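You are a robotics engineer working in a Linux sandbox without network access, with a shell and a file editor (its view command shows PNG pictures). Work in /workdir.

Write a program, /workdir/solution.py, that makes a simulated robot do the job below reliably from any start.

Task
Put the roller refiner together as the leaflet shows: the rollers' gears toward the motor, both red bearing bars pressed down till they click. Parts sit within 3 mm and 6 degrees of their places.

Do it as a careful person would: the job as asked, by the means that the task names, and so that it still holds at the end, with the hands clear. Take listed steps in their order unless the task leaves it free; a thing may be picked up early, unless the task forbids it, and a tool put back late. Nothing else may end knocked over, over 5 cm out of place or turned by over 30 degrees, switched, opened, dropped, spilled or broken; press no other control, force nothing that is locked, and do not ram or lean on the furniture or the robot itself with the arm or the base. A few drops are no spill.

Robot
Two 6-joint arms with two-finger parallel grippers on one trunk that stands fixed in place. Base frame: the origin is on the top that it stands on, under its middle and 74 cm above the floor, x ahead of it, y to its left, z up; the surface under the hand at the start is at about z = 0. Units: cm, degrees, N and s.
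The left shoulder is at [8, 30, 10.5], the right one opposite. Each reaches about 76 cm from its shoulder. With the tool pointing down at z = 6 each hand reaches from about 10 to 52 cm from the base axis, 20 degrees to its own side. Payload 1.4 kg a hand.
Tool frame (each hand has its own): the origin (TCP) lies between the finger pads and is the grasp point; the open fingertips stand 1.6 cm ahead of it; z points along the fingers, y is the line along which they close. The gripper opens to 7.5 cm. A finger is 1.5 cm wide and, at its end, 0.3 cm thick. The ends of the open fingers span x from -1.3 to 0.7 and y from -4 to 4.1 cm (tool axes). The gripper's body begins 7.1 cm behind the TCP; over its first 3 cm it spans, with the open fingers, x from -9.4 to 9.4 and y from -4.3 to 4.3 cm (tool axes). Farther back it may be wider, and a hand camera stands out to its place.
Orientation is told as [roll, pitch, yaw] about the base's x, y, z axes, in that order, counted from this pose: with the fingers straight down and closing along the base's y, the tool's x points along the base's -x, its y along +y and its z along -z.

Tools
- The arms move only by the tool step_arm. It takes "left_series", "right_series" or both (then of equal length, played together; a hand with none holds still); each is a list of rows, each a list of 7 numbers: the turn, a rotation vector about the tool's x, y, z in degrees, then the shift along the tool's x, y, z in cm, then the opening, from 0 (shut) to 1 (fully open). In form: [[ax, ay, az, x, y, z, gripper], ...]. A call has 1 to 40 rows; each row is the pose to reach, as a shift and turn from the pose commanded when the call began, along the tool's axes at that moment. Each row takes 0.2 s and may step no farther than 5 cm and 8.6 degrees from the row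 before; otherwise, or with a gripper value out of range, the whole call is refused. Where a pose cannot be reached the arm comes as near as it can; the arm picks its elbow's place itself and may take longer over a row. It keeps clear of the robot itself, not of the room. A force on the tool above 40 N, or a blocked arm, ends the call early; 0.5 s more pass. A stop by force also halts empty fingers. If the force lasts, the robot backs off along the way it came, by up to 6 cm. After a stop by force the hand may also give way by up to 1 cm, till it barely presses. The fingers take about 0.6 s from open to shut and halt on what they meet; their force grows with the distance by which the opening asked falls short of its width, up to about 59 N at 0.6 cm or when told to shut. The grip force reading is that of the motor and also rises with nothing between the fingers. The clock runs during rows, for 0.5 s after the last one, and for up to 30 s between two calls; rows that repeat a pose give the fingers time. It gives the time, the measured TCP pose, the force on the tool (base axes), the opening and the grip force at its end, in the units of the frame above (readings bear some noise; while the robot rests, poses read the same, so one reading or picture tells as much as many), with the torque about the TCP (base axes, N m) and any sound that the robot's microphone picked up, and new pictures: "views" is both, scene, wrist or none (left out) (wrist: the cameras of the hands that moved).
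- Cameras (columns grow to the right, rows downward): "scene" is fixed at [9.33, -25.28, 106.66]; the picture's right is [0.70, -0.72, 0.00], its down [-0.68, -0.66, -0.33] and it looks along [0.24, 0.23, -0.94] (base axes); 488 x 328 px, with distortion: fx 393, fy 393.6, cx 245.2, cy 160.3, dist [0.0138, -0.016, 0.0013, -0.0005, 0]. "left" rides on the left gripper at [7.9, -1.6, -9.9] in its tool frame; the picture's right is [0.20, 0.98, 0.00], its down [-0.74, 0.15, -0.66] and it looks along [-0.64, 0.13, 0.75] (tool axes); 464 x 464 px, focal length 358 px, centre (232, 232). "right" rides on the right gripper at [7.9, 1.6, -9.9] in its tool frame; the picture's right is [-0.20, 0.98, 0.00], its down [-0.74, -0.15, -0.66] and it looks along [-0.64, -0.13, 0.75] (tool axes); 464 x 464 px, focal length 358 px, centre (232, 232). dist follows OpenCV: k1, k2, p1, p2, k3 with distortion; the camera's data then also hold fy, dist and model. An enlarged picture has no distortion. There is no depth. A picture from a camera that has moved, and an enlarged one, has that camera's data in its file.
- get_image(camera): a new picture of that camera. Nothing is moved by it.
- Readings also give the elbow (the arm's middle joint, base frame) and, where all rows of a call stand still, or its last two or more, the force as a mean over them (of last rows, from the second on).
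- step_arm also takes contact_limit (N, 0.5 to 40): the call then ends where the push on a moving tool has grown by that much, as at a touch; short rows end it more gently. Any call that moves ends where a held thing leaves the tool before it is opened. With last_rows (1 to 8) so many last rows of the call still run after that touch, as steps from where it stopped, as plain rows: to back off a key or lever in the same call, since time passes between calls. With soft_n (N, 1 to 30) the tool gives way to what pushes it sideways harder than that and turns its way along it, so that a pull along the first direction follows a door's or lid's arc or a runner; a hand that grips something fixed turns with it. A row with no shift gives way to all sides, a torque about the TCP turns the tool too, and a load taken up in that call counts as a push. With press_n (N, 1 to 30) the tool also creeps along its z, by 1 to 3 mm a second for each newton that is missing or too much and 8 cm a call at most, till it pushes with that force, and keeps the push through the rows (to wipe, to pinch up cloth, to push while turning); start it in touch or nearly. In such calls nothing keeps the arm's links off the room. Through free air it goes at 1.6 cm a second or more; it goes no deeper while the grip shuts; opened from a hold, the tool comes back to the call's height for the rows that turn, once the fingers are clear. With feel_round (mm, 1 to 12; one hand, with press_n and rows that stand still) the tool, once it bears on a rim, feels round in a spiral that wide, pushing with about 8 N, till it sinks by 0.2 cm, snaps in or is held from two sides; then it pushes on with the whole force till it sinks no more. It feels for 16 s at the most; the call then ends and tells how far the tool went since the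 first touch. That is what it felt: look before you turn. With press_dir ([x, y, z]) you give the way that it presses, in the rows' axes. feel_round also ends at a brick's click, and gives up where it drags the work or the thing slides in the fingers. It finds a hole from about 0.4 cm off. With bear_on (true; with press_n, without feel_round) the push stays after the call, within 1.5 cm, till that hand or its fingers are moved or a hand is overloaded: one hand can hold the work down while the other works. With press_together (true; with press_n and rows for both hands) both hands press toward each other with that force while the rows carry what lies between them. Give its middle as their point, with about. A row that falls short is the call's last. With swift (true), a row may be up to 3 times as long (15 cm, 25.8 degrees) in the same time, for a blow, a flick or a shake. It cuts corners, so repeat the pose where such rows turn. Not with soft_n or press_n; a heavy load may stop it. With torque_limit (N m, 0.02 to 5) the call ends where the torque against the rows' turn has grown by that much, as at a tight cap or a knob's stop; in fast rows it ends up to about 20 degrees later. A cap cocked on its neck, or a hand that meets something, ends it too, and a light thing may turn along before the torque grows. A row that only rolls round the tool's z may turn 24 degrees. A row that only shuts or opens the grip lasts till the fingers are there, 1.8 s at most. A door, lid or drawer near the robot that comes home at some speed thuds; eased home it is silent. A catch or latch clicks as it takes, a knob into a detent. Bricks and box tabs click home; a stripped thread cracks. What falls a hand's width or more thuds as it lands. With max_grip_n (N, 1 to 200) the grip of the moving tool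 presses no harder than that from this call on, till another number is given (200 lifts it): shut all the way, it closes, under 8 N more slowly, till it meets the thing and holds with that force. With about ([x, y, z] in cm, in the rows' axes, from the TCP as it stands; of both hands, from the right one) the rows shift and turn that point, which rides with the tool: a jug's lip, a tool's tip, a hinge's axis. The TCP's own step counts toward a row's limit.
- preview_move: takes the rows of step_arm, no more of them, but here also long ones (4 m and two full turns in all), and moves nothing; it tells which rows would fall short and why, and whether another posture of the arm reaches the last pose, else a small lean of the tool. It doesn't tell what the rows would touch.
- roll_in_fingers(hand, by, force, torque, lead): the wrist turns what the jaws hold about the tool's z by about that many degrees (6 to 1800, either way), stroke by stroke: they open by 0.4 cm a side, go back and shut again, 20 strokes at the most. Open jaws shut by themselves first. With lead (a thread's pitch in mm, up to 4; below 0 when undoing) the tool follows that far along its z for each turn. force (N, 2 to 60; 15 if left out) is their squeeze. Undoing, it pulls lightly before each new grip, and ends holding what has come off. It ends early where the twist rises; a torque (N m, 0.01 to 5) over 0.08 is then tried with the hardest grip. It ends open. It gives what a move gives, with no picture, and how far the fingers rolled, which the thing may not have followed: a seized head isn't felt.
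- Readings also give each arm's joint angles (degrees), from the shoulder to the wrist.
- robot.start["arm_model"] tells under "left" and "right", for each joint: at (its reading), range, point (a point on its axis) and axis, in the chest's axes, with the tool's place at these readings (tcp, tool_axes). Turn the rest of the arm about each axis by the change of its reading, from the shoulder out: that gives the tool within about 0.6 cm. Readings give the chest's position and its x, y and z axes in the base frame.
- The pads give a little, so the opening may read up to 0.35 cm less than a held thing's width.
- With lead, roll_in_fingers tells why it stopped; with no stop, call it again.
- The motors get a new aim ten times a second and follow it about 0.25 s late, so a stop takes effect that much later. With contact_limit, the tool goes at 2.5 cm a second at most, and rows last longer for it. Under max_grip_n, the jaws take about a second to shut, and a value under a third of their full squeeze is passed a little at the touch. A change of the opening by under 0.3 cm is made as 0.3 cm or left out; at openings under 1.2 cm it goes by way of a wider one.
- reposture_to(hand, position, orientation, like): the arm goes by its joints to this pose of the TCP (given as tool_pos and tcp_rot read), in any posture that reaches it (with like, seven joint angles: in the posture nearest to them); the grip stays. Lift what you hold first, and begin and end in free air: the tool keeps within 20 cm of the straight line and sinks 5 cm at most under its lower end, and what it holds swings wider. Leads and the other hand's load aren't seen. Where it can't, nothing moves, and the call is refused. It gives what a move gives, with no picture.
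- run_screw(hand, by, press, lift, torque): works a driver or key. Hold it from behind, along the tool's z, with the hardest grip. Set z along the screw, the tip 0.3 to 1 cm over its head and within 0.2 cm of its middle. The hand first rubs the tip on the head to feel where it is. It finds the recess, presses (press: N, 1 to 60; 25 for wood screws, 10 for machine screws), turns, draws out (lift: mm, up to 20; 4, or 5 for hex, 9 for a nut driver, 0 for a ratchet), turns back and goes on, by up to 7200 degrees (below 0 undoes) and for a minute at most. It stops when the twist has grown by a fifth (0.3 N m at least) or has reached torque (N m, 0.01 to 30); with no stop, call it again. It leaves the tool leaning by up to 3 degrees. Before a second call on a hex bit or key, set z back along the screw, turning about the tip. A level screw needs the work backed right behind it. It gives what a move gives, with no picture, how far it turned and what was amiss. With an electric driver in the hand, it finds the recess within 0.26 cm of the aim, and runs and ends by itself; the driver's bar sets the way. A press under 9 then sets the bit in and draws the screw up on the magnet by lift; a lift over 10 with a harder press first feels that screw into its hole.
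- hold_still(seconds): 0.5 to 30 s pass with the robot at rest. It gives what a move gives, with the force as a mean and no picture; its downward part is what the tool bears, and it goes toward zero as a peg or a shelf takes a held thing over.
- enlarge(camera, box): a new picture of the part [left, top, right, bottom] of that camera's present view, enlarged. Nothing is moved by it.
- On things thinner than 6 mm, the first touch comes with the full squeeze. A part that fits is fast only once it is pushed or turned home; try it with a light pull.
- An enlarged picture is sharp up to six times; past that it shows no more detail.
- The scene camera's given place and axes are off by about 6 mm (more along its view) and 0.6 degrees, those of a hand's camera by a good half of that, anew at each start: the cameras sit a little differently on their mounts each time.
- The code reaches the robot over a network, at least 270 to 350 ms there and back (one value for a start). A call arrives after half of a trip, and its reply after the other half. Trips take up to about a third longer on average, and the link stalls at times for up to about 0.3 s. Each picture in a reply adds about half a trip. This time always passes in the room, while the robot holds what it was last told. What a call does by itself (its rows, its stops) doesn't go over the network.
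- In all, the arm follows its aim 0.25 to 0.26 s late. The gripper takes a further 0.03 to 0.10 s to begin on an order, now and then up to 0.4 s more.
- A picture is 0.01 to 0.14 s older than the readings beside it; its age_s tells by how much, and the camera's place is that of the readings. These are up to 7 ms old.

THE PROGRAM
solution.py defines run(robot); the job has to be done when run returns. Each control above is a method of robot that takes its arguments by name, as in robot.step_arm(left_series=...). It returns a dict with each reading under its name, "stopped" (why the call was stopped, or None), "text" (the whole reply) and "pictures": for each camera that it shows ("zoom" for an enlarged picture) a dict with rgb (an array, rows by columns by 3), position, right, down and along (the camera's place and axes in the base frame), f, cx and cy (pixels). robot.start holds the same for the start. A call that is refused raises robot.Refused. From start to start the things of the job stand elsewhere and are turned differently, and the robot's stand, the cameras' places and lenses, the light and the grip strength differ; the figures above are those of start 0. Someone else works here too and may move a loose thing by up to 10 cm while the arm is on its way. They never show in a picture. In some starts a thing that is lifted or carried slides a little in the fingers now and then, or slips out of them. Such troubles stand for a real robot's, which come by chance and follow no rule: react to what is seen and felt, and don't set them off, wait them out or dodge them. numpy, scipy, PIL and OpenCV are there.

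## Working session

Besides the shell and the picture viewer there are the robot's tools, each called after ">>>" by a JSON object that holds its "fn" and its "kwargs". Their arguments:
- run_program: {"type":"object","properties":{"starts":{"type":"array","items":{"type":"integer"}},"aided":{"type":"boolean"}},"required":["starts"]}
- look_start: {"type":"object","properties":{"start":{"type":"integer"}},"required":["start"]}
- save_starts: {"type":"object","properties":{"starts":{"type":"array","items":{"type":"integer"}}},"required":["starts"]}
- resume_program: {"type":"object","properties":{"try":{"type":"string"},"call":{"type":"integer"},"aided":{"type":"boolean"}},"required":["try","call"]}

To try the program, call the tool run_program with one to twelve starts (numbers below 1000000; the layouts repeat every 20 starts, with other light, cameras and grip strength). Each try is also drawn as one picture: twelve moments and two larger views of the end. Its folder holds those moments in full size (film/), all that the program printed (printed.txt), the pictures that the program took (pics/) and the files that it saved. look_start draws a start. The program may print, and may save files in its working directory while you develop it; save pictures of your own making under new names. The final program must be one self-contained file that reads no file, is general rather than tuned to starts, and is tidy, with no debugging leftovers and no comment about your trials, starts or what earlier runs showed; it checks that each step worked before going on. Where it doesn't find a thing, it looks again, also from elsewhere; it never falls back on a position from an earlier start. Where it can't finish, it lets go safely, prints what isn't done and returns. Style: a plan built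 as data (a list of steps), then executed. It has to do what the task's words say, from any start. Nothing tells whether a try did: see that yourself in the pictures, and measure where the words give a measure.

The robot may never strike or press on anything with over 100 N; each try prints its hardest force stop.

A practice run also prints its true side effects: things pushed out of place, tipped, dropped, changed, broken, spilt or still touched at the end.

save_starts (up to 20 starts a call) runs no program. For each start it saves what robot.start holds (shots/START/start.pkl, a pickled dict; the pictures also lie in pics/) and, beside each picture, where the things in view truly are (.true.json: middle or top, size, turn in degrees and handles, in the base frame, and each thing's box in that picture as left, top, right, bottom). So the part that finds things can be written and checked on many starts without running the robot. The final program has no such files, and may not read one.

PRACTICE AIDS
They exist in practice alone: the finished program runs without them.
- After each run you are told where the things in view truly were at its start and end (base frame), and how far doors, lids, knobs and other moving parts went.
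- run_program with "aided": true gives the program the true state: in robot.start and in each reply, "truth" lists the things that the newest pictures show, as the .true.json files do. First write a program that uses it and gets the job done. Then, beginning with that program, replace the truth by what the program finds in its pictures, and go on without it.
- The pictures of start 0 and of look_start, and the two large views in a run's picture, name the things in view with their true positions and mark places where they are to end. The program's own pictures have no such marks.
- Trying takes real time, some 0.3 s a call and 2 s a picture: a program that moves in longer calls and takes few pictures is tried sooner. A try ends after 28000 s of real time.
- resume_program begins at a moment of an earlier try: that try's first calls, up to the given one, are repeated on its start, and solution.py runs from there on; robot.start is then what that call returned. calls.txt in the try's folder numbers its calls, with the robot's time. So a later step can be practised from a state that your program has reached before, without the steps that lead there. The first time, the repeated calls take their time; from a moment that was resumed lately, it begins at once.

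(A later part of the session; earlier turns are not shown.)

View /workdir/tmp/m0.png

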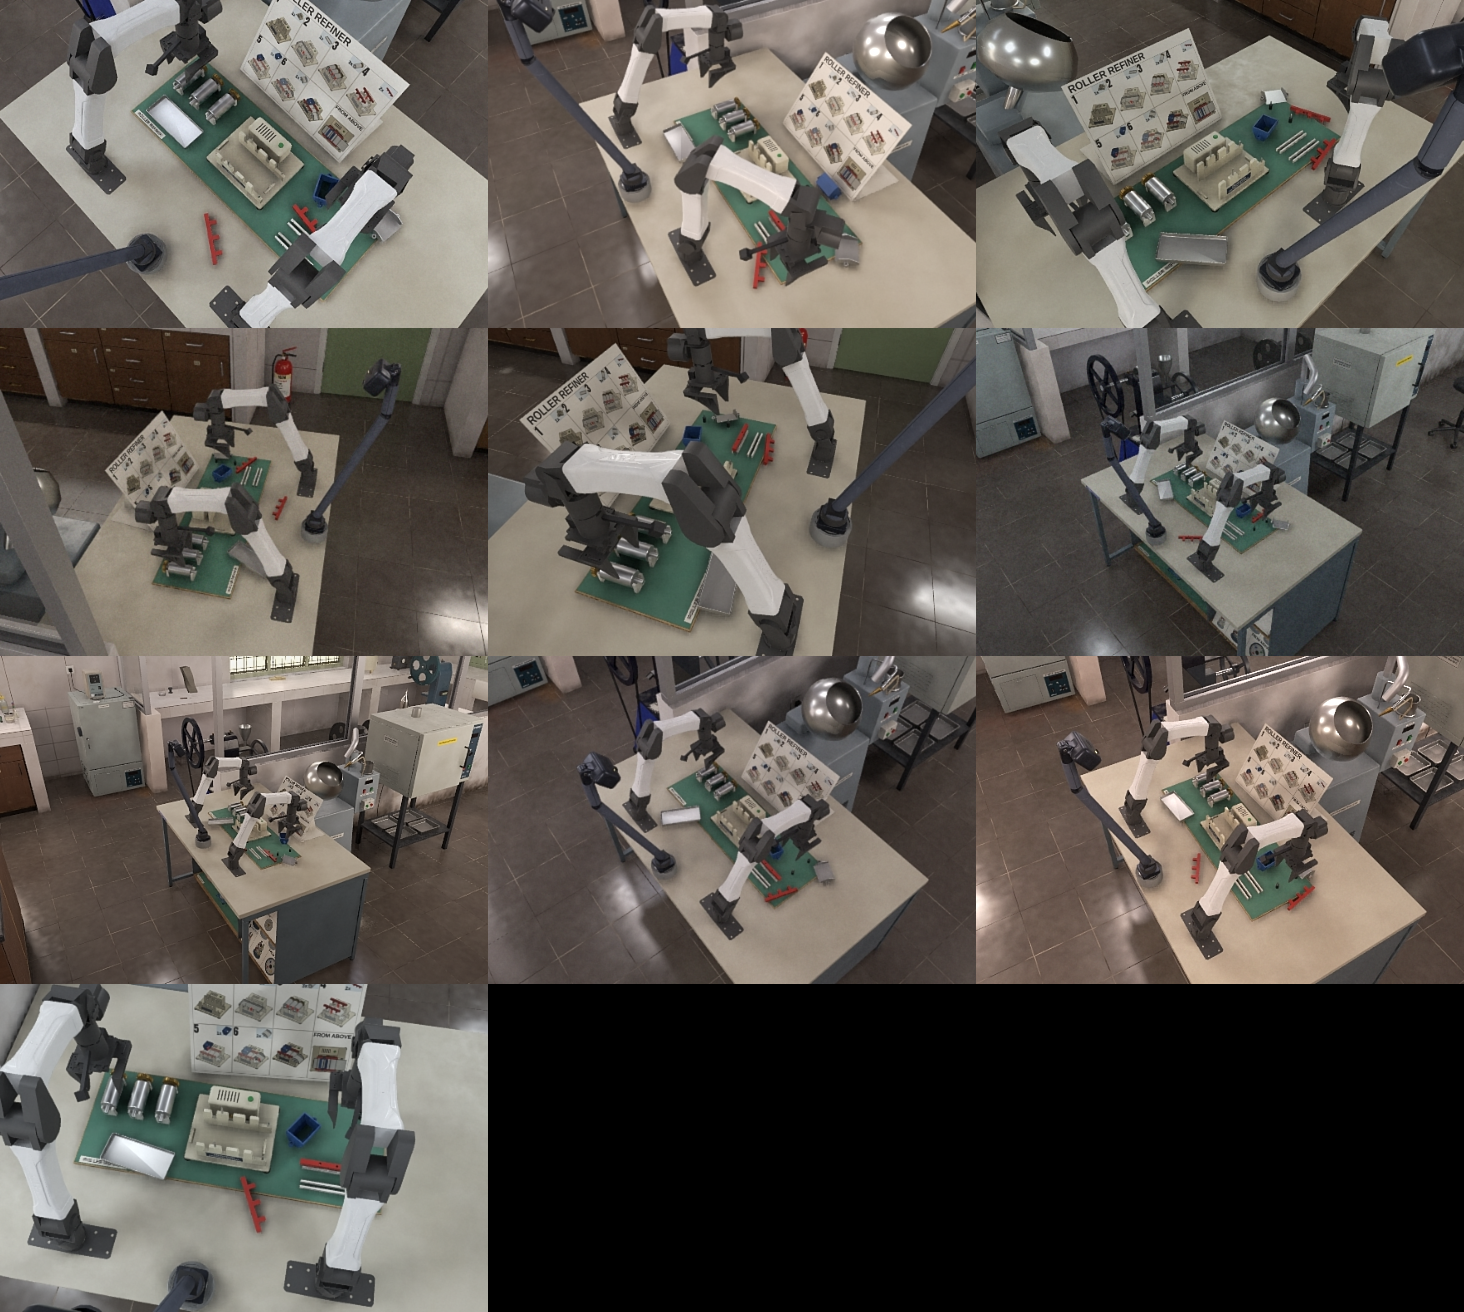

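View /workdir/tmp/m1.png

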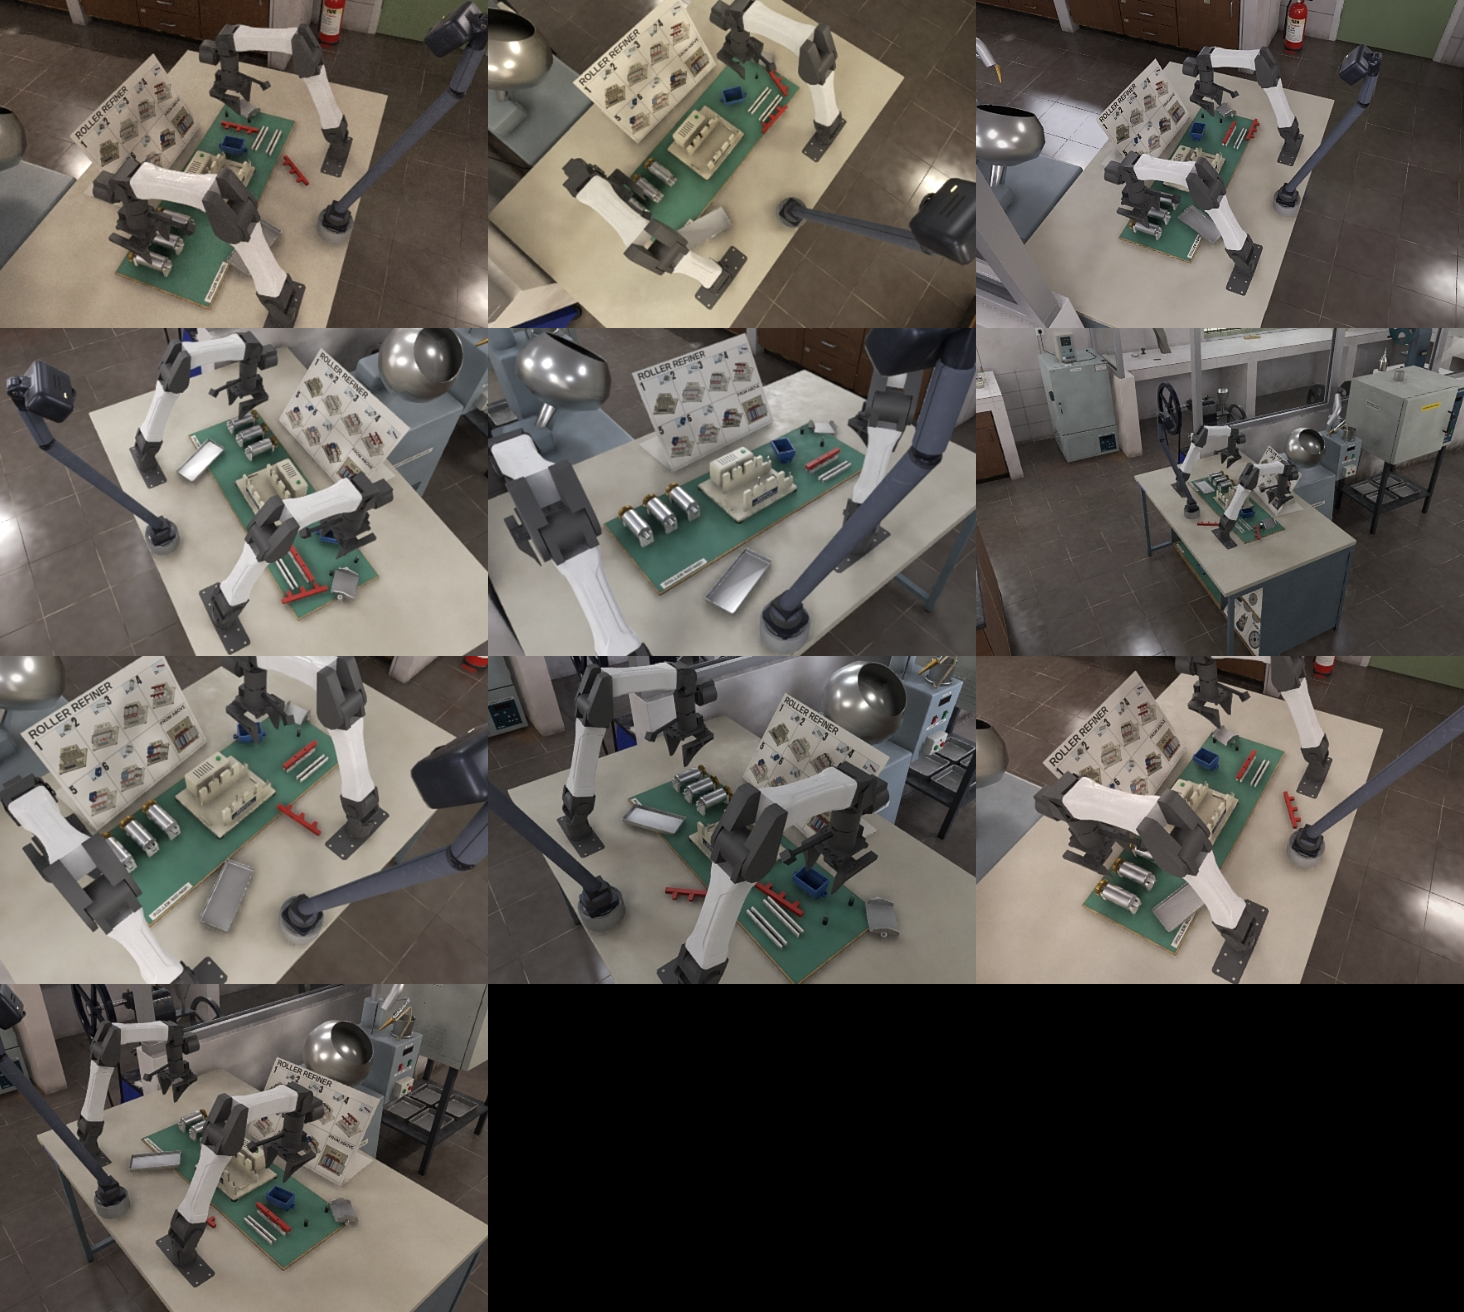

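>>> {"fn": "look_start", "kwargs": {"start": 15}}

```text
time: 0.0
left_tool_pos: [39.8, 29.6, 11.1]
left_tcp_rot: [-0.3, 0.7, 0.0]
left_wrist_force: [0.2, -0.4, -0.4]
left_moment: [-0.01, 0.02, -0.02]
left_opening: 7.5
left_grasp_force: 0.1
left_joint angles: [0.4, 25.3, 0.0, 76.9, 78.6, 89.7, 0.5]
left_elbow: [19.3, 29.91, 34.4]
right_tool_pos: [39.8, -29.58, 12.0]
right_tcp_rot: [0.3, 1.5, -0.1]
right_wrist_force: [-1.4, -0.4, 1.0]
right_moment: [0.04, 0.01, 0.0]
right_opening: 7.5
right_grasp_force: 0.0
right_joint angles: [0.4, 26.3, 0.0, 73.6, 81.7, 89.6, 0.5]
right_elbow: [19.7, -29.9, 34.22]
chest position: [-0.0, 0.02, 10.5]
chest axes: [[1.0, 0.0, 0.0], [0.0, 1.0, 0.0], [0.0, 0.0, 1.0]]
pictures: runs/002_start15/pics/000_scene.png, runs/002_start15/pics/000_right.png, runs/002_start15/pics/000_left.png
```

```bash
cd /workdir; ls runs runs/*; cat > solution.py <<'E'
import numpy as np
from PIL import Image
def run(robot):
    print([m for m in dir(robot) if not m.startswith('_')])
    r=robot.enlarge(camera='scene', box=[110,25,270,185])
    print(r['text']); print({k:{a:(b if a!='rgb' else b.shape) for a,b in v.items()} for k,v in r['pictures'].items()})
    r=robot.enlarge(camera='scene', box=[190,115,290,215])
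    r=robot.enlarge(camera='scene', box=[265,70,385,190])
    print(r.get('truth'))
E
```

```text
runs:
002_start15

runs/002_start15:
pics
```

>>> {"fn": "run_program", "kwargs": {"starts": [2], "aided": true}}

```text
start 2: the program ran to its end; ended at 1 s after 3 calls; force stops 0; side effects: none; picture: runs/003_start2/film.png
truly, at the start (base frame, cm): drip pan middle [19.3, 10.0, 1.7], turned -136.0 degrees; refiner roller middle [37.6, 6.0, 4.0], turned -90.0 degrees; refiner roller middle [37.6, 13.0, 4.0], turned -90.0 degrees; refiner roller middle [37.6, 20.0, 4.0], turned -90.0 degrees; feed hopper middle [36.1, -33.5, 3.0], turned 16.0 degrees; take-off chute middle [46.1, -48.7, 1.6], turned -31.0 degrees; bearing bar middle [31.6, -50.2, 1.6], turned 27.0 degrees; bearing bar middle [18.5, -39.8, 1.5], turned -78.0 degrees; roller refiner middle [33.1, -12.1, 6.2], turned -90.0 degrees; refiner leaflet middle [60.3, -7.8, 13.3], turned -89.0 degrees; roller kit board middle [32.5, -12.5, 2.2], turned -90.0 degrees
truly, at the end (base frame, cm): drip pan middle [19.3, 10.0, 1.7], turned -136.0 degrees; refiner roller middle [37.6, 6.0, 4.0], turned -90.0 degrees; refiner roller middle [37.6, 13.0, 4.0], turned -90.0 degrees; refiner roller middle [37.6, 20.0, 4.0], turned -90.0 degrees; feed hopper middle [36.1, -33.5, 3.0], turned 16.0 degrees; take-off chute middle [46.1, -48.7, 1.6], turned -31.0 degrees; bearing bar middle [31.6, -50.2, 1.6], turned 27.0 degrees; bearing bar middle [18.5, -39.8, 1.5], turned -78.0 degrees; roller refiner middle [33.1, -12.1, 6.2], turned -90.0 degrees; refiner leaflet middle [60.3, -7.8, 13.3], turned -89.0 degrees; roller kit board middle [32.5, -12.5, 2.2], turned -90.0 degrees
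['Refused', 'start']
2.05 times; it has an f, cx and cy of its own
{'zoom': {'position': array([-22.91,  38.48,  89.85]), 'right': array([-0.675 , -0.7378,  0.    ]), 'down': array([-0.5531,  0.506 , -0.6618]), 'along': array([ 0.4883, -0.4467, -0.7497]), 'f': 825.6, 'cx': 356.8, 'cy': 276.8, 'age_s': 0.038, 'rgb': (327, 488, 3)}}
[{'name': 'drip pan', 'centre': [19.3, 10.0, 1.7], 'size': [17.0, 7.4, 1.6], 'yaw': -136.0, 'tilt': 0, 'foot_top_z': [0.9, 2.5]}, {'name': 'refiner roller', 'centre': [37.6, 6.0, 4.0], 'size': [4.0, 4.0, 11.8], 'yaw': -90.0, 'tilt': 90, 'foot_top_z': [2.0, 6.0]}, {'name': 'refiner roller', 'centre': [37.6, 13.0, 4.0], 'size': [4.0, 4.0, 11.8], 'yaw': -90.0, 'tilt': 90, 'foot_top_z': [2.0, 6.0]}, {'name': 'refiner roller', 'centre': [37.6, 20.0, 4.0], 'size': [4.0, 4.0, 11.8], 'yaw': -90.0, 'tilt': 90, 'foot_top_z': [2.0, 6.0]}, {'name': 'feed hopper', 'centre': [36.1, -33.5, 3.0], 'size': [5.4, 9.9, 4.2], 'yaw': 16.0, 'tilt': 0, 'foot_top_z': [0.9, 5.1]}, {'name': 'take-off chute', 'centre': [46.1, -48.7, 1.6], 'size': [6.3, 9.9, 4.1], 'yaw': -31.0, 'tilt': 22, 'foot_top_z': [-1.4, 4.7]}, {'name': 'bearing bar', 'centre': [31.6, -50.2, 1.6], 'size': [13.6, 1.2, 2.9], 'yaw': 27.0, 'tilt': 101, 'foot_top_z': [0.0, 3.2]}, {'name': 'bearing bar', 'centre': [18.5, -39.8, 1.5], 'size': [13.6, 1.2, 2.9], 'yaw': -78.0, 'tilt': 109, 'foot_top_z': [0.0, 3.1]}, {'name': 'roller refiner', 'centre': [33.1, -12.1, 6.2], 'size': [21.8, 18.8, 10.6], 'yaw': -90.0, 'tilt': 0, 'foot_top_z': [0.9, 11.5]}, {'name': 'refiner leaflet', 'centre': [60.3, -7.8, 13.3], 'size': [42.0, 19.3, 26.5], 'yaw': -89.0, 'tilt': 0, 'foot_top_z': [0.0, 26.5]}, {'name': 'roller kit board', 'centre': [32.5, -12.5, 2.2], 'size': [76.0, 28.0, 4.3], 'yaw': -90.0, 'tilt': 0, 'foot_top_z':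 [0.0, 4.3]}]
```

```bash
cd /workdir; ls -R runs/003_start2; cat runs/003_start2/calls.txt; python3 -c "
from PIL import Image
import glob
fs=sorted(glob.glob('runs/003_start2/pics/*zoom*.png'))
im=Image.new('RGB',(976*2,654*2))
for i,f in enumerate(fs): im.paste(Image.open(f).resize((976,654),Image.LANCZOS),(976*(i%2),654*(i//2)))
im.save('tmp/z.png')"
```

```text
runs/003_start2:
calls.txt
film
film.png
pics
printed.txt
solution.py

runs/003_start2/film:
00_0s.png
01_0s.png
02_0s.png
03_0s.png
04_0s.png
05_0s.png
06_1s.png
07_1s.png
08_1s.png
09_1s.png
10_1s.png
11_1s.png

runs/003_start2/pics:
000_left.json
000_left.png
000_right.json
000_right.png
000_scene.json
000_scene.png
001_zoom.json
001_zoom.png
002_zoom.json
002_zoom.png
003_zoom.json
003_zoom.png
1 0.2 s enlarge
2 0.6 s enlarge
3 1.0 s enlarge
```

View /workdir/runs/003_start2/film.png

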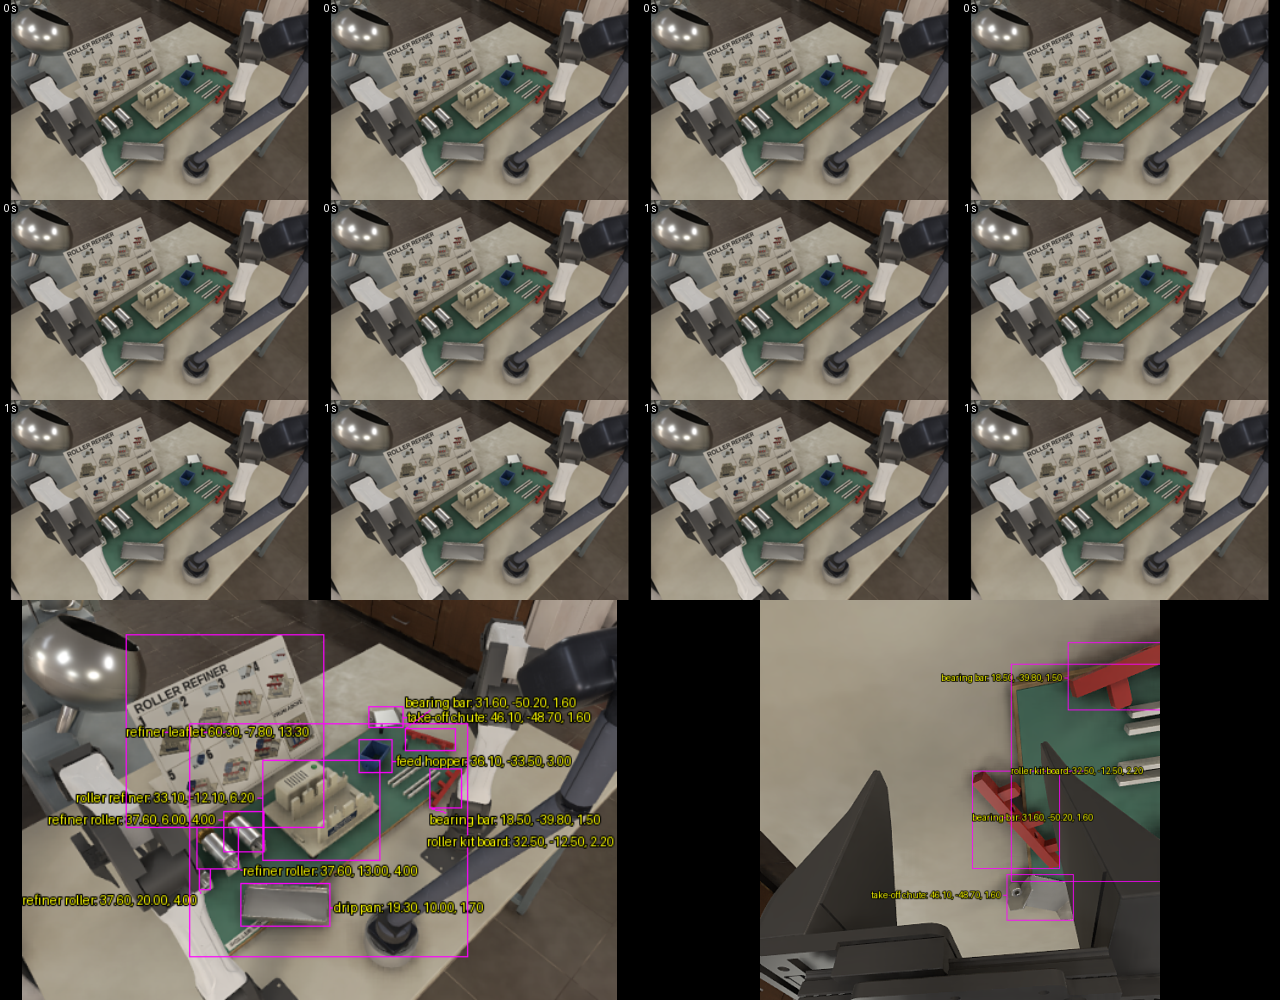

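View /workdir/tmp/z.png

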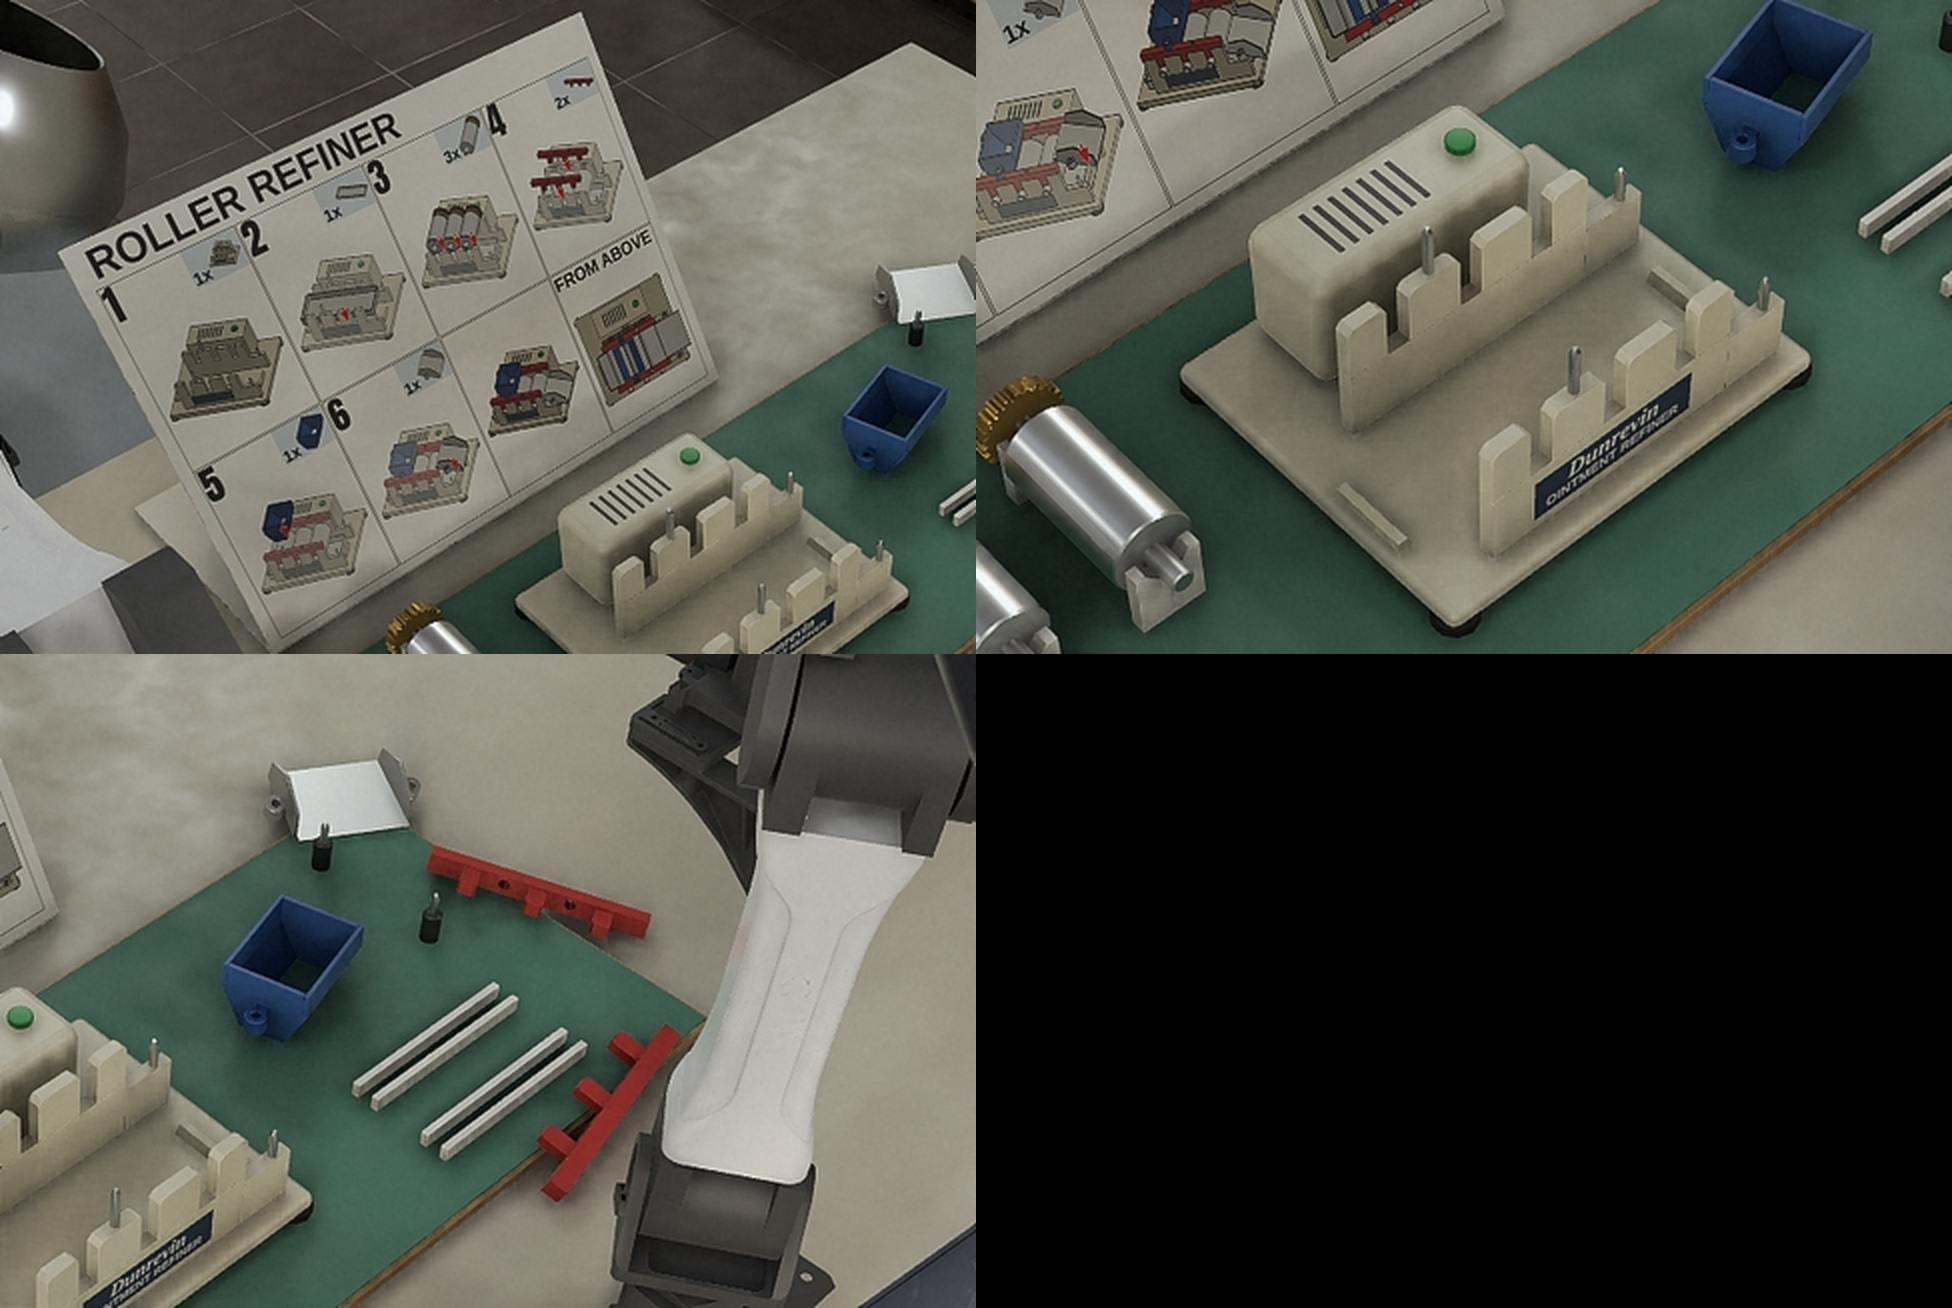

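```bash
cd /workdir; python3 -c "
import pickle,numpy as np
for s in range(20):
    d=pickle.load(open(f'shots/{s}/start.pkl','rb'))
    p=d['pictures']
    print(s,d['left_tool_pos'],d['left_tcp_rot'],d['right_tool_pos'],d['right_tcp_rot'],p['scene']['position'],p['scene']['f'],p['scene']['rgb'].shape,p['left']['f'],p['right']['f'],p['left']['rgb'].shape, [k for k in p['left'] if k not in('position','right','down','along','f','cx','cy','rgb','age_s')], d['arm_model']['left']['point'][0],d['arm_model']['right']['point'][0])
"
```

```text
0 [39.73, 29.67, 11.52] [-0.1, 0.8, 0.1] [39.67, -29.63, 12.06] [0.2, 1.8, -0.1] [  9.33 -25.28 106.66] 393.0 (328, 488, 3) 358.1 358.1 (464, 464, 3) [] [6.0, 30.0, -4.09] [6.0, -30.0, -4.09]
1 [39.76, 29.55, 11.54] [-0.4, 0.7, -0.1] [21.26, -51.63, 11.99] [-0.5, 0.1, -0.1] [-15.29 -97.53 110.71] 446.3 (328, 488, 3) 358.1 358.1 (464, 464, 3) [] [6.0, 30.0, -4.09] [6.0, -30.0, -4.09]
2 [39.34, 29.62, 11.6] [-0.2, 1.7, 0.1] [17.69, -53.53, 12.05] [-0.7, 0.3, -0.2] [-22.91  38.48  89.85] 402.7 (328, 488, 3) 358.1 358.1 (464, 464, 3) [] [6.0, 30.0, -4.09] [6.0, -30.0, -4.09]
3 [39.73, 29.61, 11.58] [-0.3, 0.6, 0.0] [39.81, -29.66, 12.11] [0.3, 1.5, -0.2] [ -1.25 119.99 125.75] 446.3 (328, 488, 3) 358.1 358.1 (464, 464, 3) [] [6.0, 30.0, -4.09] [6.0, -30.0, -4.09]
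4 [39.7, 29.58, 11.15] [-0.3, 0.8, 0.0] [39.85, -29.6, 12.03] [0.3, 1.3, 0.1] [ 6.04 61.69 74.85] 354.3 (328, 488, 3) 358.1 358.1 (464, 464, 3) [] [6.0, 30.0, -4.09] [6.0, -30.0, -4.09]
5 [39.83, 29.61, 11.71] [-0.3, 0.6, 0.2] [39.75, -29.55, 12.04] [0.4, 1.6, 0.0] [ -79.57 -138.23  153.62] 446.3 (328, 488, 3) 358.1 358.1 (464, 464, 3) [] [6.0, 30.0, -4.09] [6.0, -30.0, -4.09]
6 [39.7, 29.57, 11.54] [-0.5, 0.8, 0.0] [39.76, -29.54, 12.07] [0.4, 1.5, 0.0] [ -87.5  -220.99  154.05] 446.3 (328, 488, 3) 358.1 358.1 (464, 464, 3) [] [6.0, 30.0, -4.09] [6.0, -30.0, -4.09]
7 [39.81, 29.53, 12.01] [-0.4, 0.6, 0.0] [39.82, -29.66, 12.0] [0.2, 1.5, -0.2] [-34.36 -88.74 158.05] 446.3 (328, 488, 3) 358.1 358.1 (464, 464, 3) [] [6.0, 30.0, -4.09] [6.0, -30.0, -4.09]
8 [39.57, 29.58, 11.51] [-0.4, 1.1, 0.0] [39.74, -29.6, 12.09] [0.3, 1.7, -0.1] [-26.96 -97.85 142.97] 446.3 (328, 488, 3) 358.1 358.1 (464, 464, 3) [] [6.0, 30.0, -4.09] [6.0, -30.0, -4.09]
9 [39.72, 29.58, 11.53] [-0.4, 0.8, 0.0] [39.85, -29.65, 12.01] [0.3, 1.4, -0.1] [ -7.04 -12.5  104.6 ] 446.3 (328, 488, 3) 358.1 358.1 (464, 464, 3) [] [6.0, 30.0, -4.09] [6.0, -30.0, -4.09]
10 [39.5, 29.91, 11.54] [0.6, 1.3, 0.2] [39.7, -29.57, 12.06] [0.4, 1.8, 0.0] [ -3.03  79.67 108.53] 446.3 (328, 488, 3) 358.1 358.1 (464, 464, 3) [] [6.0, 30.0, -4.09] [6.0, -30.0, -4.09]
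11 [39.76, 29.57, 10.96] [-0.4, 0.8, 0.0] [39.73, -29.61, 12.03] [0.3, 1.7, -0.1] [  9.15  19.32 106.96] 312.6 (328, 488, 3) 358.1 358.1 (464, 464, 3) [] [6.0, 30.0, -4.09] [6.0, -30.0, -4.09]
12 [39.61, 29.61, 11.58] [-0.3, 1.1, 0.1] [39.68, -29.59, 12.16] [0.4, 1.8, -0.1] [-12.93 103.66 134.9 ] 446.3 (328, 488, 3) 358.1 358.1 (464, 464, 3) [] [6.0, 30.0, -4.09] [6.0, -30.0, -4.09]
13 [39.83, 29.56, 11.73] [-0.3, 0.6, 0.0] [39.58, -29.54, 12.35] [0.4, 1.9, 0.0] [ -7.55 -68.   121.9 ] 446.3 (328, 488, 3) 358.1 358.1 (464, 464, 3) [] [6.0, 30.0, -4.09] [6.0, -30.0, -4.09]
14 [39.71, 29.64, 11.01] [-0.5, 0.7, 0.1] [15.94, -54.06, 12.55] [-0.4, 0.4, 0.3] [-32.21  37.79  82.11] 438.7 (328, 488, 3) 358.1 358.1 (464, 464, 3) [] [6.0, 30.0, -4.09] [6.0, -30.0, -4.09]
15 [39.8, 29.6, 11.1] [-0.3, 0.7, 0.0] [39.8, -29.58, 12.0] [0.3, 1.5, -0.1] [ -93.72 -207.13  159.  ] 446.3 (328, 488, 3) 358.1 358.1 (464, 464, 3) [] [6.0, 30.0, -4.09] [6.0, -30.0, -4.09]
16 [39.45, 29.58, 11.53] [-0.3, 1.5, 0.1] [39.72, -29.61, 12.05] [0.3, 1.7, -0.2] [-14.52  32.34  96.6 ] 423.5 (328, 488, 3) 358.1 358.1 (464, 464, 3) [] [6.0, 30.0, -4.09] [6.0, -30.0, -4.09]
17 [39.58, 29.56, 13.04] [-0.5, 1.3, 0.1] [39.84, -29.56, 12.73] [0.5, 1.2, 0.1] [-11.36 -65.55  82.08] 419.7 (328, 488, 3) 358.1 358.1 (464, 464, 3) [] [6.0, 30.0, -4.09] [6.0, -30.0, -4.09]
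18 [39.6, 29.55, 11.42] [-0.4, 1.2, 0.0] [39.76, -29.62, 12.05] [0.3, 1.5, -0.1] [-0.58 55.36 87.15] 349.3 (328, 488, 3) 358.1 358.1 (464, 464, 3) [] [6.0, 30.0, -4.09] [6.0, -30.0, -4.09]
19 [39.56, 29.63, 11.49] [-0.3, 1.2, 0.1] [39.78, -29.58, 12.02] [0.4, 1.5, 0.0] [ -30.67 -101.67   97.96] 446.3 (328, 488, 3) 358.1 358.1 (464, 464, 3) [] [6.0, 30.0, -4.09] [6.0, -30.0, -4.09]
```

```bash
cd /workdir; cat > solution.py <<'E'
import numpy as np
def run(robot):
    c=robot.start['pictures']['scene']
    t=[x for x in robot.start['truth'] if x['name']=='refiner leaflet'][0]
    # panel centres in start 2
    for (x,y) in [(126,114),(158,97),(188,82),(214,67),(147,157),(176,137),(201,118),(227,102)]:
        robot.enlarge(camera='scene', box=[x-40,y-27,x+41,y+27])
E
```

```text
(no output)
```

>>> {"fn": "run_program", "kwargs": {"starts": [2], "aided": true}}

```text
start 2: the program ran to its end; ended at 4 s after 8 calls; force stops 0; side effects: none; picture: runs/004_start2/film.png
truly, at the start (base frame, cm): drip pan middle [19.3, 10.0, 1.7], turned -136.0 degrees; refiner roller middle [37.6, 6.0, 4.0], turned -90.0 degrees; refiner roller middle [37.6, 13.0, 4.0], turned -90.0 degrees; refiner roller middle [37.6, 20.0, 4.0], turned -90.0 degrees; feed hopper middle [36.1, -33.5, 3.0], turned 16.0 degrees; take-off chute middle [46.1, -48.7, 1.6], turned -31.0 degrees; bearing bar middle [31.6, -50.2, 1.6], turned 27.0 degrees; bearing bar middle [18.5, -39.8, 1.5], turned -78.0 degrees; roller refiner middle [33.1, -12.1, 6.2], turned -90.0 degrees; refiner leaflet middle [60.3, -7.8, 13.3], turned -89.0 degrees; roller kit board middle [32.5, -12.5, 2.2], turned -90.0 degrees
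truly, at the end (base frame, cm): drip pan middle [19.3, 10.0, 1.7], turned -136.0 degrees; refiner roller middle [37.6, 6.0, 4.0], turned -90.0 degrees; refiner roller middle [37.6, 13.0, 4.0], turned -90.0 degrees; refiner roller middle [37.6, 20.0, 4.0], turned -90.0 degrees; feed hopper middle [36.1, -33.5, 3.0], turned 16.0 degrees; take-off chute middle [46.1, -48.7, 1.6], turned -31.0 degrees; bearing bar middle [31.6, -50.2, 1.6], turned 27.0 degrees; bearing bar middle [18.5, -39.8, 1.5], turned -78.0 degrees; roller refiner middle [33.1, -12.1, 6.2], turned -90.0 degrees; refiner leaflet middle [60.3, -7.8, 13.3], turned -89.0 degrees; roller kit board middle [32.5, -12.5, 2.2], turned -90.0 degrees
```

```bash
cd /workdir; cat > tmp/mont.py <<'E'
import sys
from PIL import Image, ImageDraw
def mont(fs,out,cols=3,scale=1.0,crop=None,rot=False,label=True):
    ims=[Image.open(f).convert('RGB') if isinstance(f,str) else f for f in fs]
    if crop: ims=[i.crop(crop) for i in ims]
    if rot: ims=[i.rotate(180) for i in ims]
    if scale!=1: ims=[i.resize((int(i.width*scale),int(i.height*scale)),Image.LANCZOS) for i in ims]
    w=max(i.width for i in ims);h=max(i.height for i in ims)
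    im=Image.new('RGB',(w*cols,h*((len(ims)+cols-1)//cols)))
    for k,i in enumerate(ims):
        if label and isinstance(fs[k],str): ImageDraw.Draw(i).text((2,2),fs[k].split('/')[-1],fill=(255,255,0))
        im.paste(i,(w*(k%cols),h*(k//cols)))
    im.save(out)
if __name__=='__main__':
    mont(sys.argv[4:],sys.argv[1],int(sys.argv[2]),float(sys.argv[3]))
E
python3 -c "
import sys,glob;sys.path.insert(0,'tmp')
from mont import mont
mont(sorted(glob.glob('runs/004_start2/pics/*zoom.png')),'tmp/z.png',4,1.6,crop=(90,0,390,327))"
```

```text
(no output)
```

View /workdir/tmp/z.png

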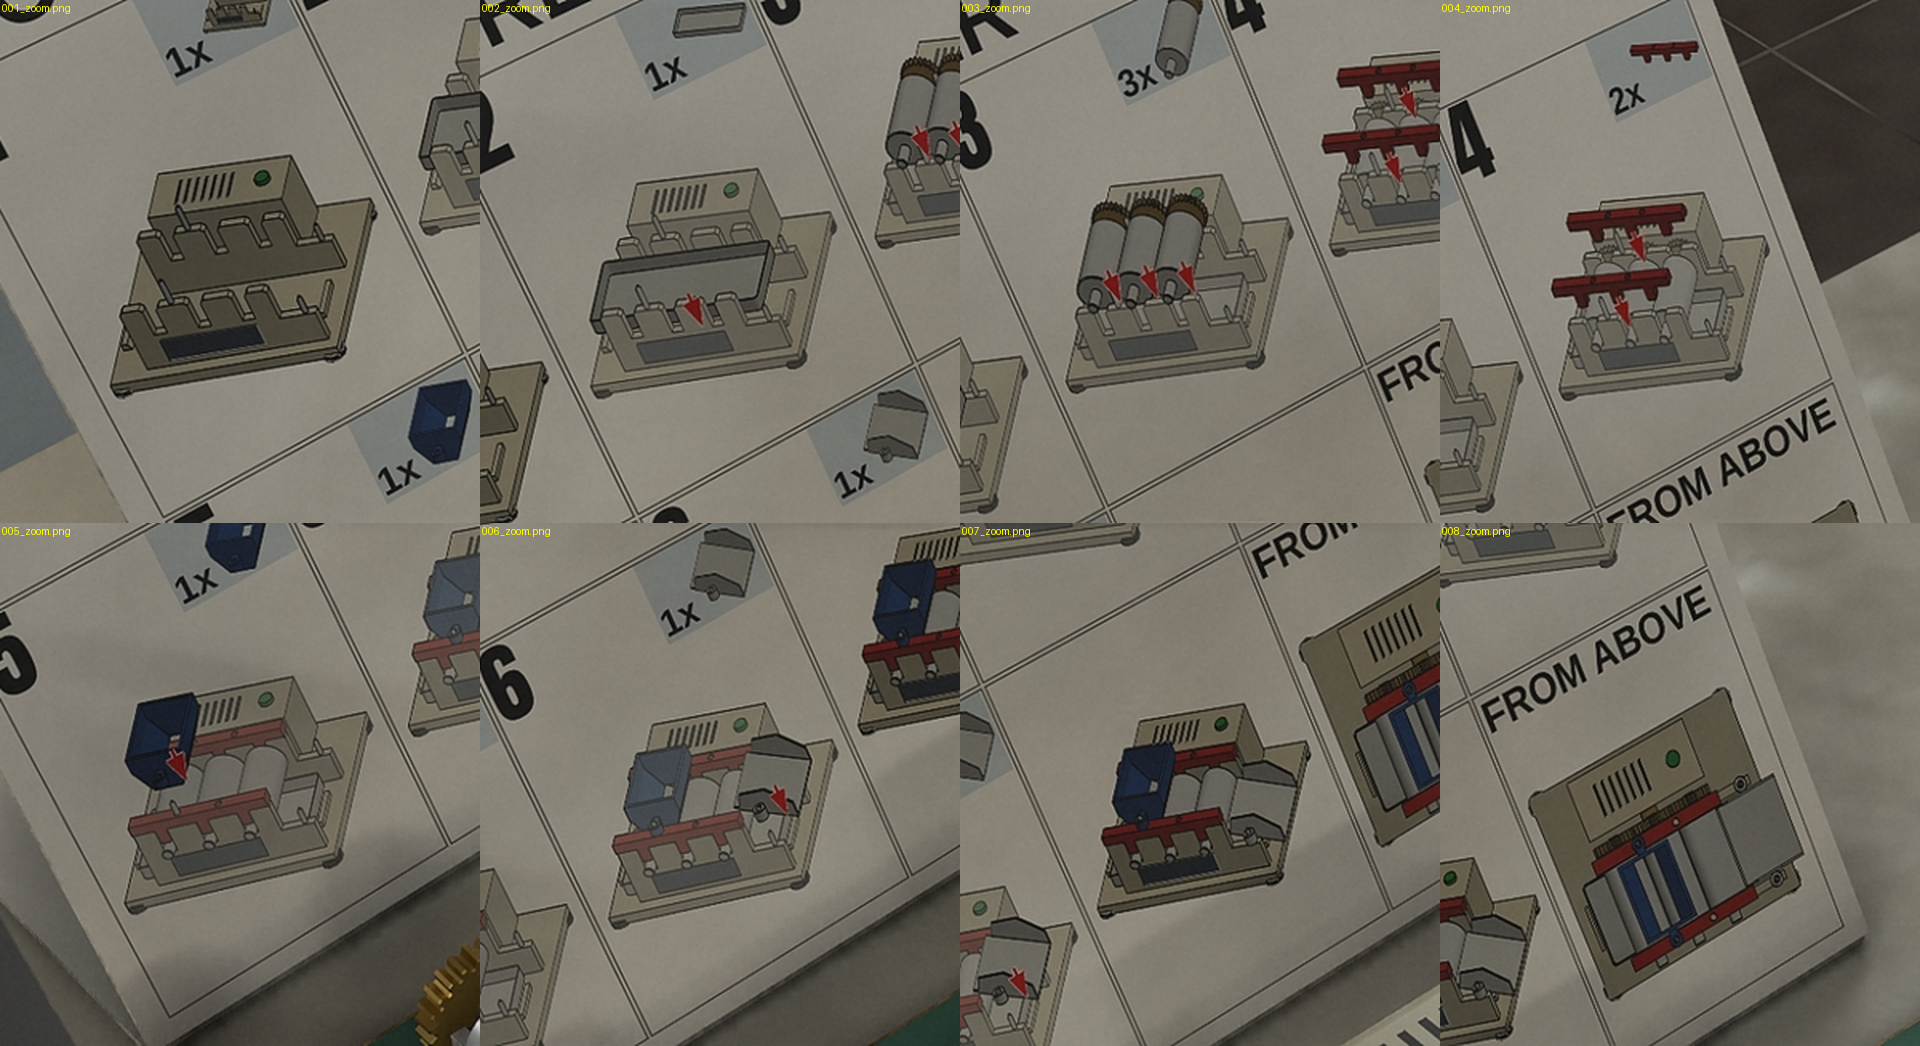

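```bash
cd /workdir; cat > tmp/k.py <<'E'
import pickle,numpy as np
from scipy.spatial.transform import Rotation as Rot
np.set_printoptions(precision=3,suppress=True,linewidth=150)
def zero(m):
    # model at zero joint angles
    P=np.array(m['point']);A=np.array(m['axis']);q=np.array(m['at'])
    T=np.eye(4);T[:3,:3]=np.array(m['tool_axes']).T;T[:3,3]=m['tcp']
    P=P.copy();A=A.copy()
    for j in range(7):
        if j==2: continue
        a=A[j]/np.linalg.norm(A[j]);R=Rot.from_rotvec(-np.radians(q[j])*a).as_matrix();p=P[j].copy()
        for k in range(j+1,7):
            P[k]=R@(P[k]-p)+p;A[k]=R@A[k]
        T[:3,3]=R@(T[:3,3]-p)+p;T[:3,:3]=R@T[:3,:3]
    return P,A,T
for s in (0,2,14):
    d=pickle.load(open(f'shots/{s}/start.pkl','rb'))
    for h in ('left','right'):
        P,A,T=zero(d['arm_model'][h]);print(s,h,d[h+'_joint angles']);print(np.c_[P,A]);print(T[:3])
E
python3 tmp/k.py | head -50
cat > solution.py <<'E'
import numpy as np, os, time, sys
def run(robot):
    print(os.getcwd(), os.listdir('.'), os.path.exists('/workdir/tmp'), sys.version, os.cpu_count())
    t=time.time(); a=np.random.rand(1000,1000); a@a; print('mm',time.time()-t)
    def show(tag,r):
        print(tag,r['time'],r['stopped'],r['left_tool_pos'],r['left_tcp_rot'],r['left_joint angles'],r['left_wrist_force'],r['left_opening'])
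    show('start',robot.start)
    t=time.time()
    r=robot.step_arm(left_series=[[0,0,0,0,0,0,1]],views='none');show('hold',r);print(r['text']); print(r.keys())
    r=robot.reposture_to(hand='left',position=[35,15,22],orientation=[0,0,0]);show('repost',r);print(r['text'])
    r=robot.hold_still(seconds=2);show('still',r)
    for ax in (3,4,5):
      for sgn in (1,-1):
        for k in range(8):
            row=[0,0,0,0,0,0,1];row[ax]=0.2*sgn
            r=robot.step_arm(left_series=[row],views='none');show(f'ax{ax} {sgn}',r)
    print(time.time()-t)
    r=robot.preview_move(left_series=[[0,0,0,-20,0,0,1]]);print(r)
E
```

```text
0 left [0.4, 25.3, 0.0, 76.0, 79.5, 89.9, 0.5]
[[ 6.    30.    -4.09   0.     0.    -1.   ]
 [ 8.    29.995  0.     0.     1.     0.   ]
 [ 8.    29.995  0.     0.     0.     0.   ]
 [ 7.998 30.002 26.406  0.     1.     0.   ]
 [ 2.    29.996 50.907  0.     1.    -0.   ]
 [-1.946 29.996 58.312 -1.     0.     0.   ]
 [ 2.005 26.469 58.318  0.     1.    -0.   ]]
[[ 1.     0.    -0.     6.399]
 [-0.     0.    -1.    13.366]
 [-0.     1.     0.    58.319]]
0 right [0.5, 26.2, 0.0, 73.6, 82.0, 89.8, 0.6]
[[  6.    -30.     -4.09    0.      0.      1.   ]
 [  8.    -29.996  -0.     -0.      1.      0.   ]
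 [  8.    -29.996  -0.      0.      0.      0.   ]
 [  7.994 -29.998  26.4    -0.      1.     -0.   ]
 [  1.993 -29.997  50.908  -0.      1.      0.   ]
 [ -1.959 -29.996  58.299   1.      0.      0.   ]
 [  1.993 -26.462  58.301  -0.      1.      0.   ]]
[[  1.     -0.     -0.      6.398]
 [  0.      0.      1.    -13.359]
 [ -0.     -1.      0.     58.301]]
2 left [0.4, 25.2, 0.0, 76.0, 80.5, 89.8, 0.5]
[[ 6.    30.    -4.09   0.     0.    -1.   ]
 [ 8.    29.995  0.     0.     1.     0.   ]
 [ 8.    29.995  0.     0.     0.     0.   ]
 [ 7.994 30.002 26.406  0.     1.     0.   ]
 [ 1.997 29.996 50.909  0.     1.     0.   ]
 [-1.952 29.995 58.316 -1.     0.     0.   ]
 [ 1.996 26.467 58.319 -0.     1.     0.   ]]
[[ 1.     0.     0.     6.393]
 [ 0.    -0.    -1.    13.372]
 [-0.     1.    -0.    58.315]]
2 right [-55.2, 2.5, 0.0, 103.2, 73.9, 90.7, -55.0]
[[  6.    -30.     -4.09    0.      0.      1.   ]
 [  7.997 -29.999   0.     -0.      1.      0.   ]
 [  7.997 -29.999   0.      0.      0.      0.   ]
 [  8.002 -30.001  26.405  -0.      1.     -0.   ]
 [  2.002 -29.995  50.899  -0.      1.     -0.   ]
 [ -1.953 -30.004  58.299   1.      0.     -0.   ]
 [  1.996 -26.473  58.298  -0.      1.     -0.   ]]
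[[  1.      0.     -0.      6.398]
 [  0.     -0.      1.    -13.369]
 [  0.     -1.     -0.     58.297]]
14 left [0.4, 25.1, 0.0, 77.4, 78.3, 89.5, 0.4]
[[ 6.    30.    -4.09   0.     0.    -1.   ]
 [ 8.    29.993  0.     0.     1.     0.   ]
 [ 8.    29.993  0.     0.     0.     0.   ]
 [ 8.005 29.994 26.403  0.     1.     0.   ]
 [ 1.999 29.996 50.895  0.     1.    -0.   ]
```

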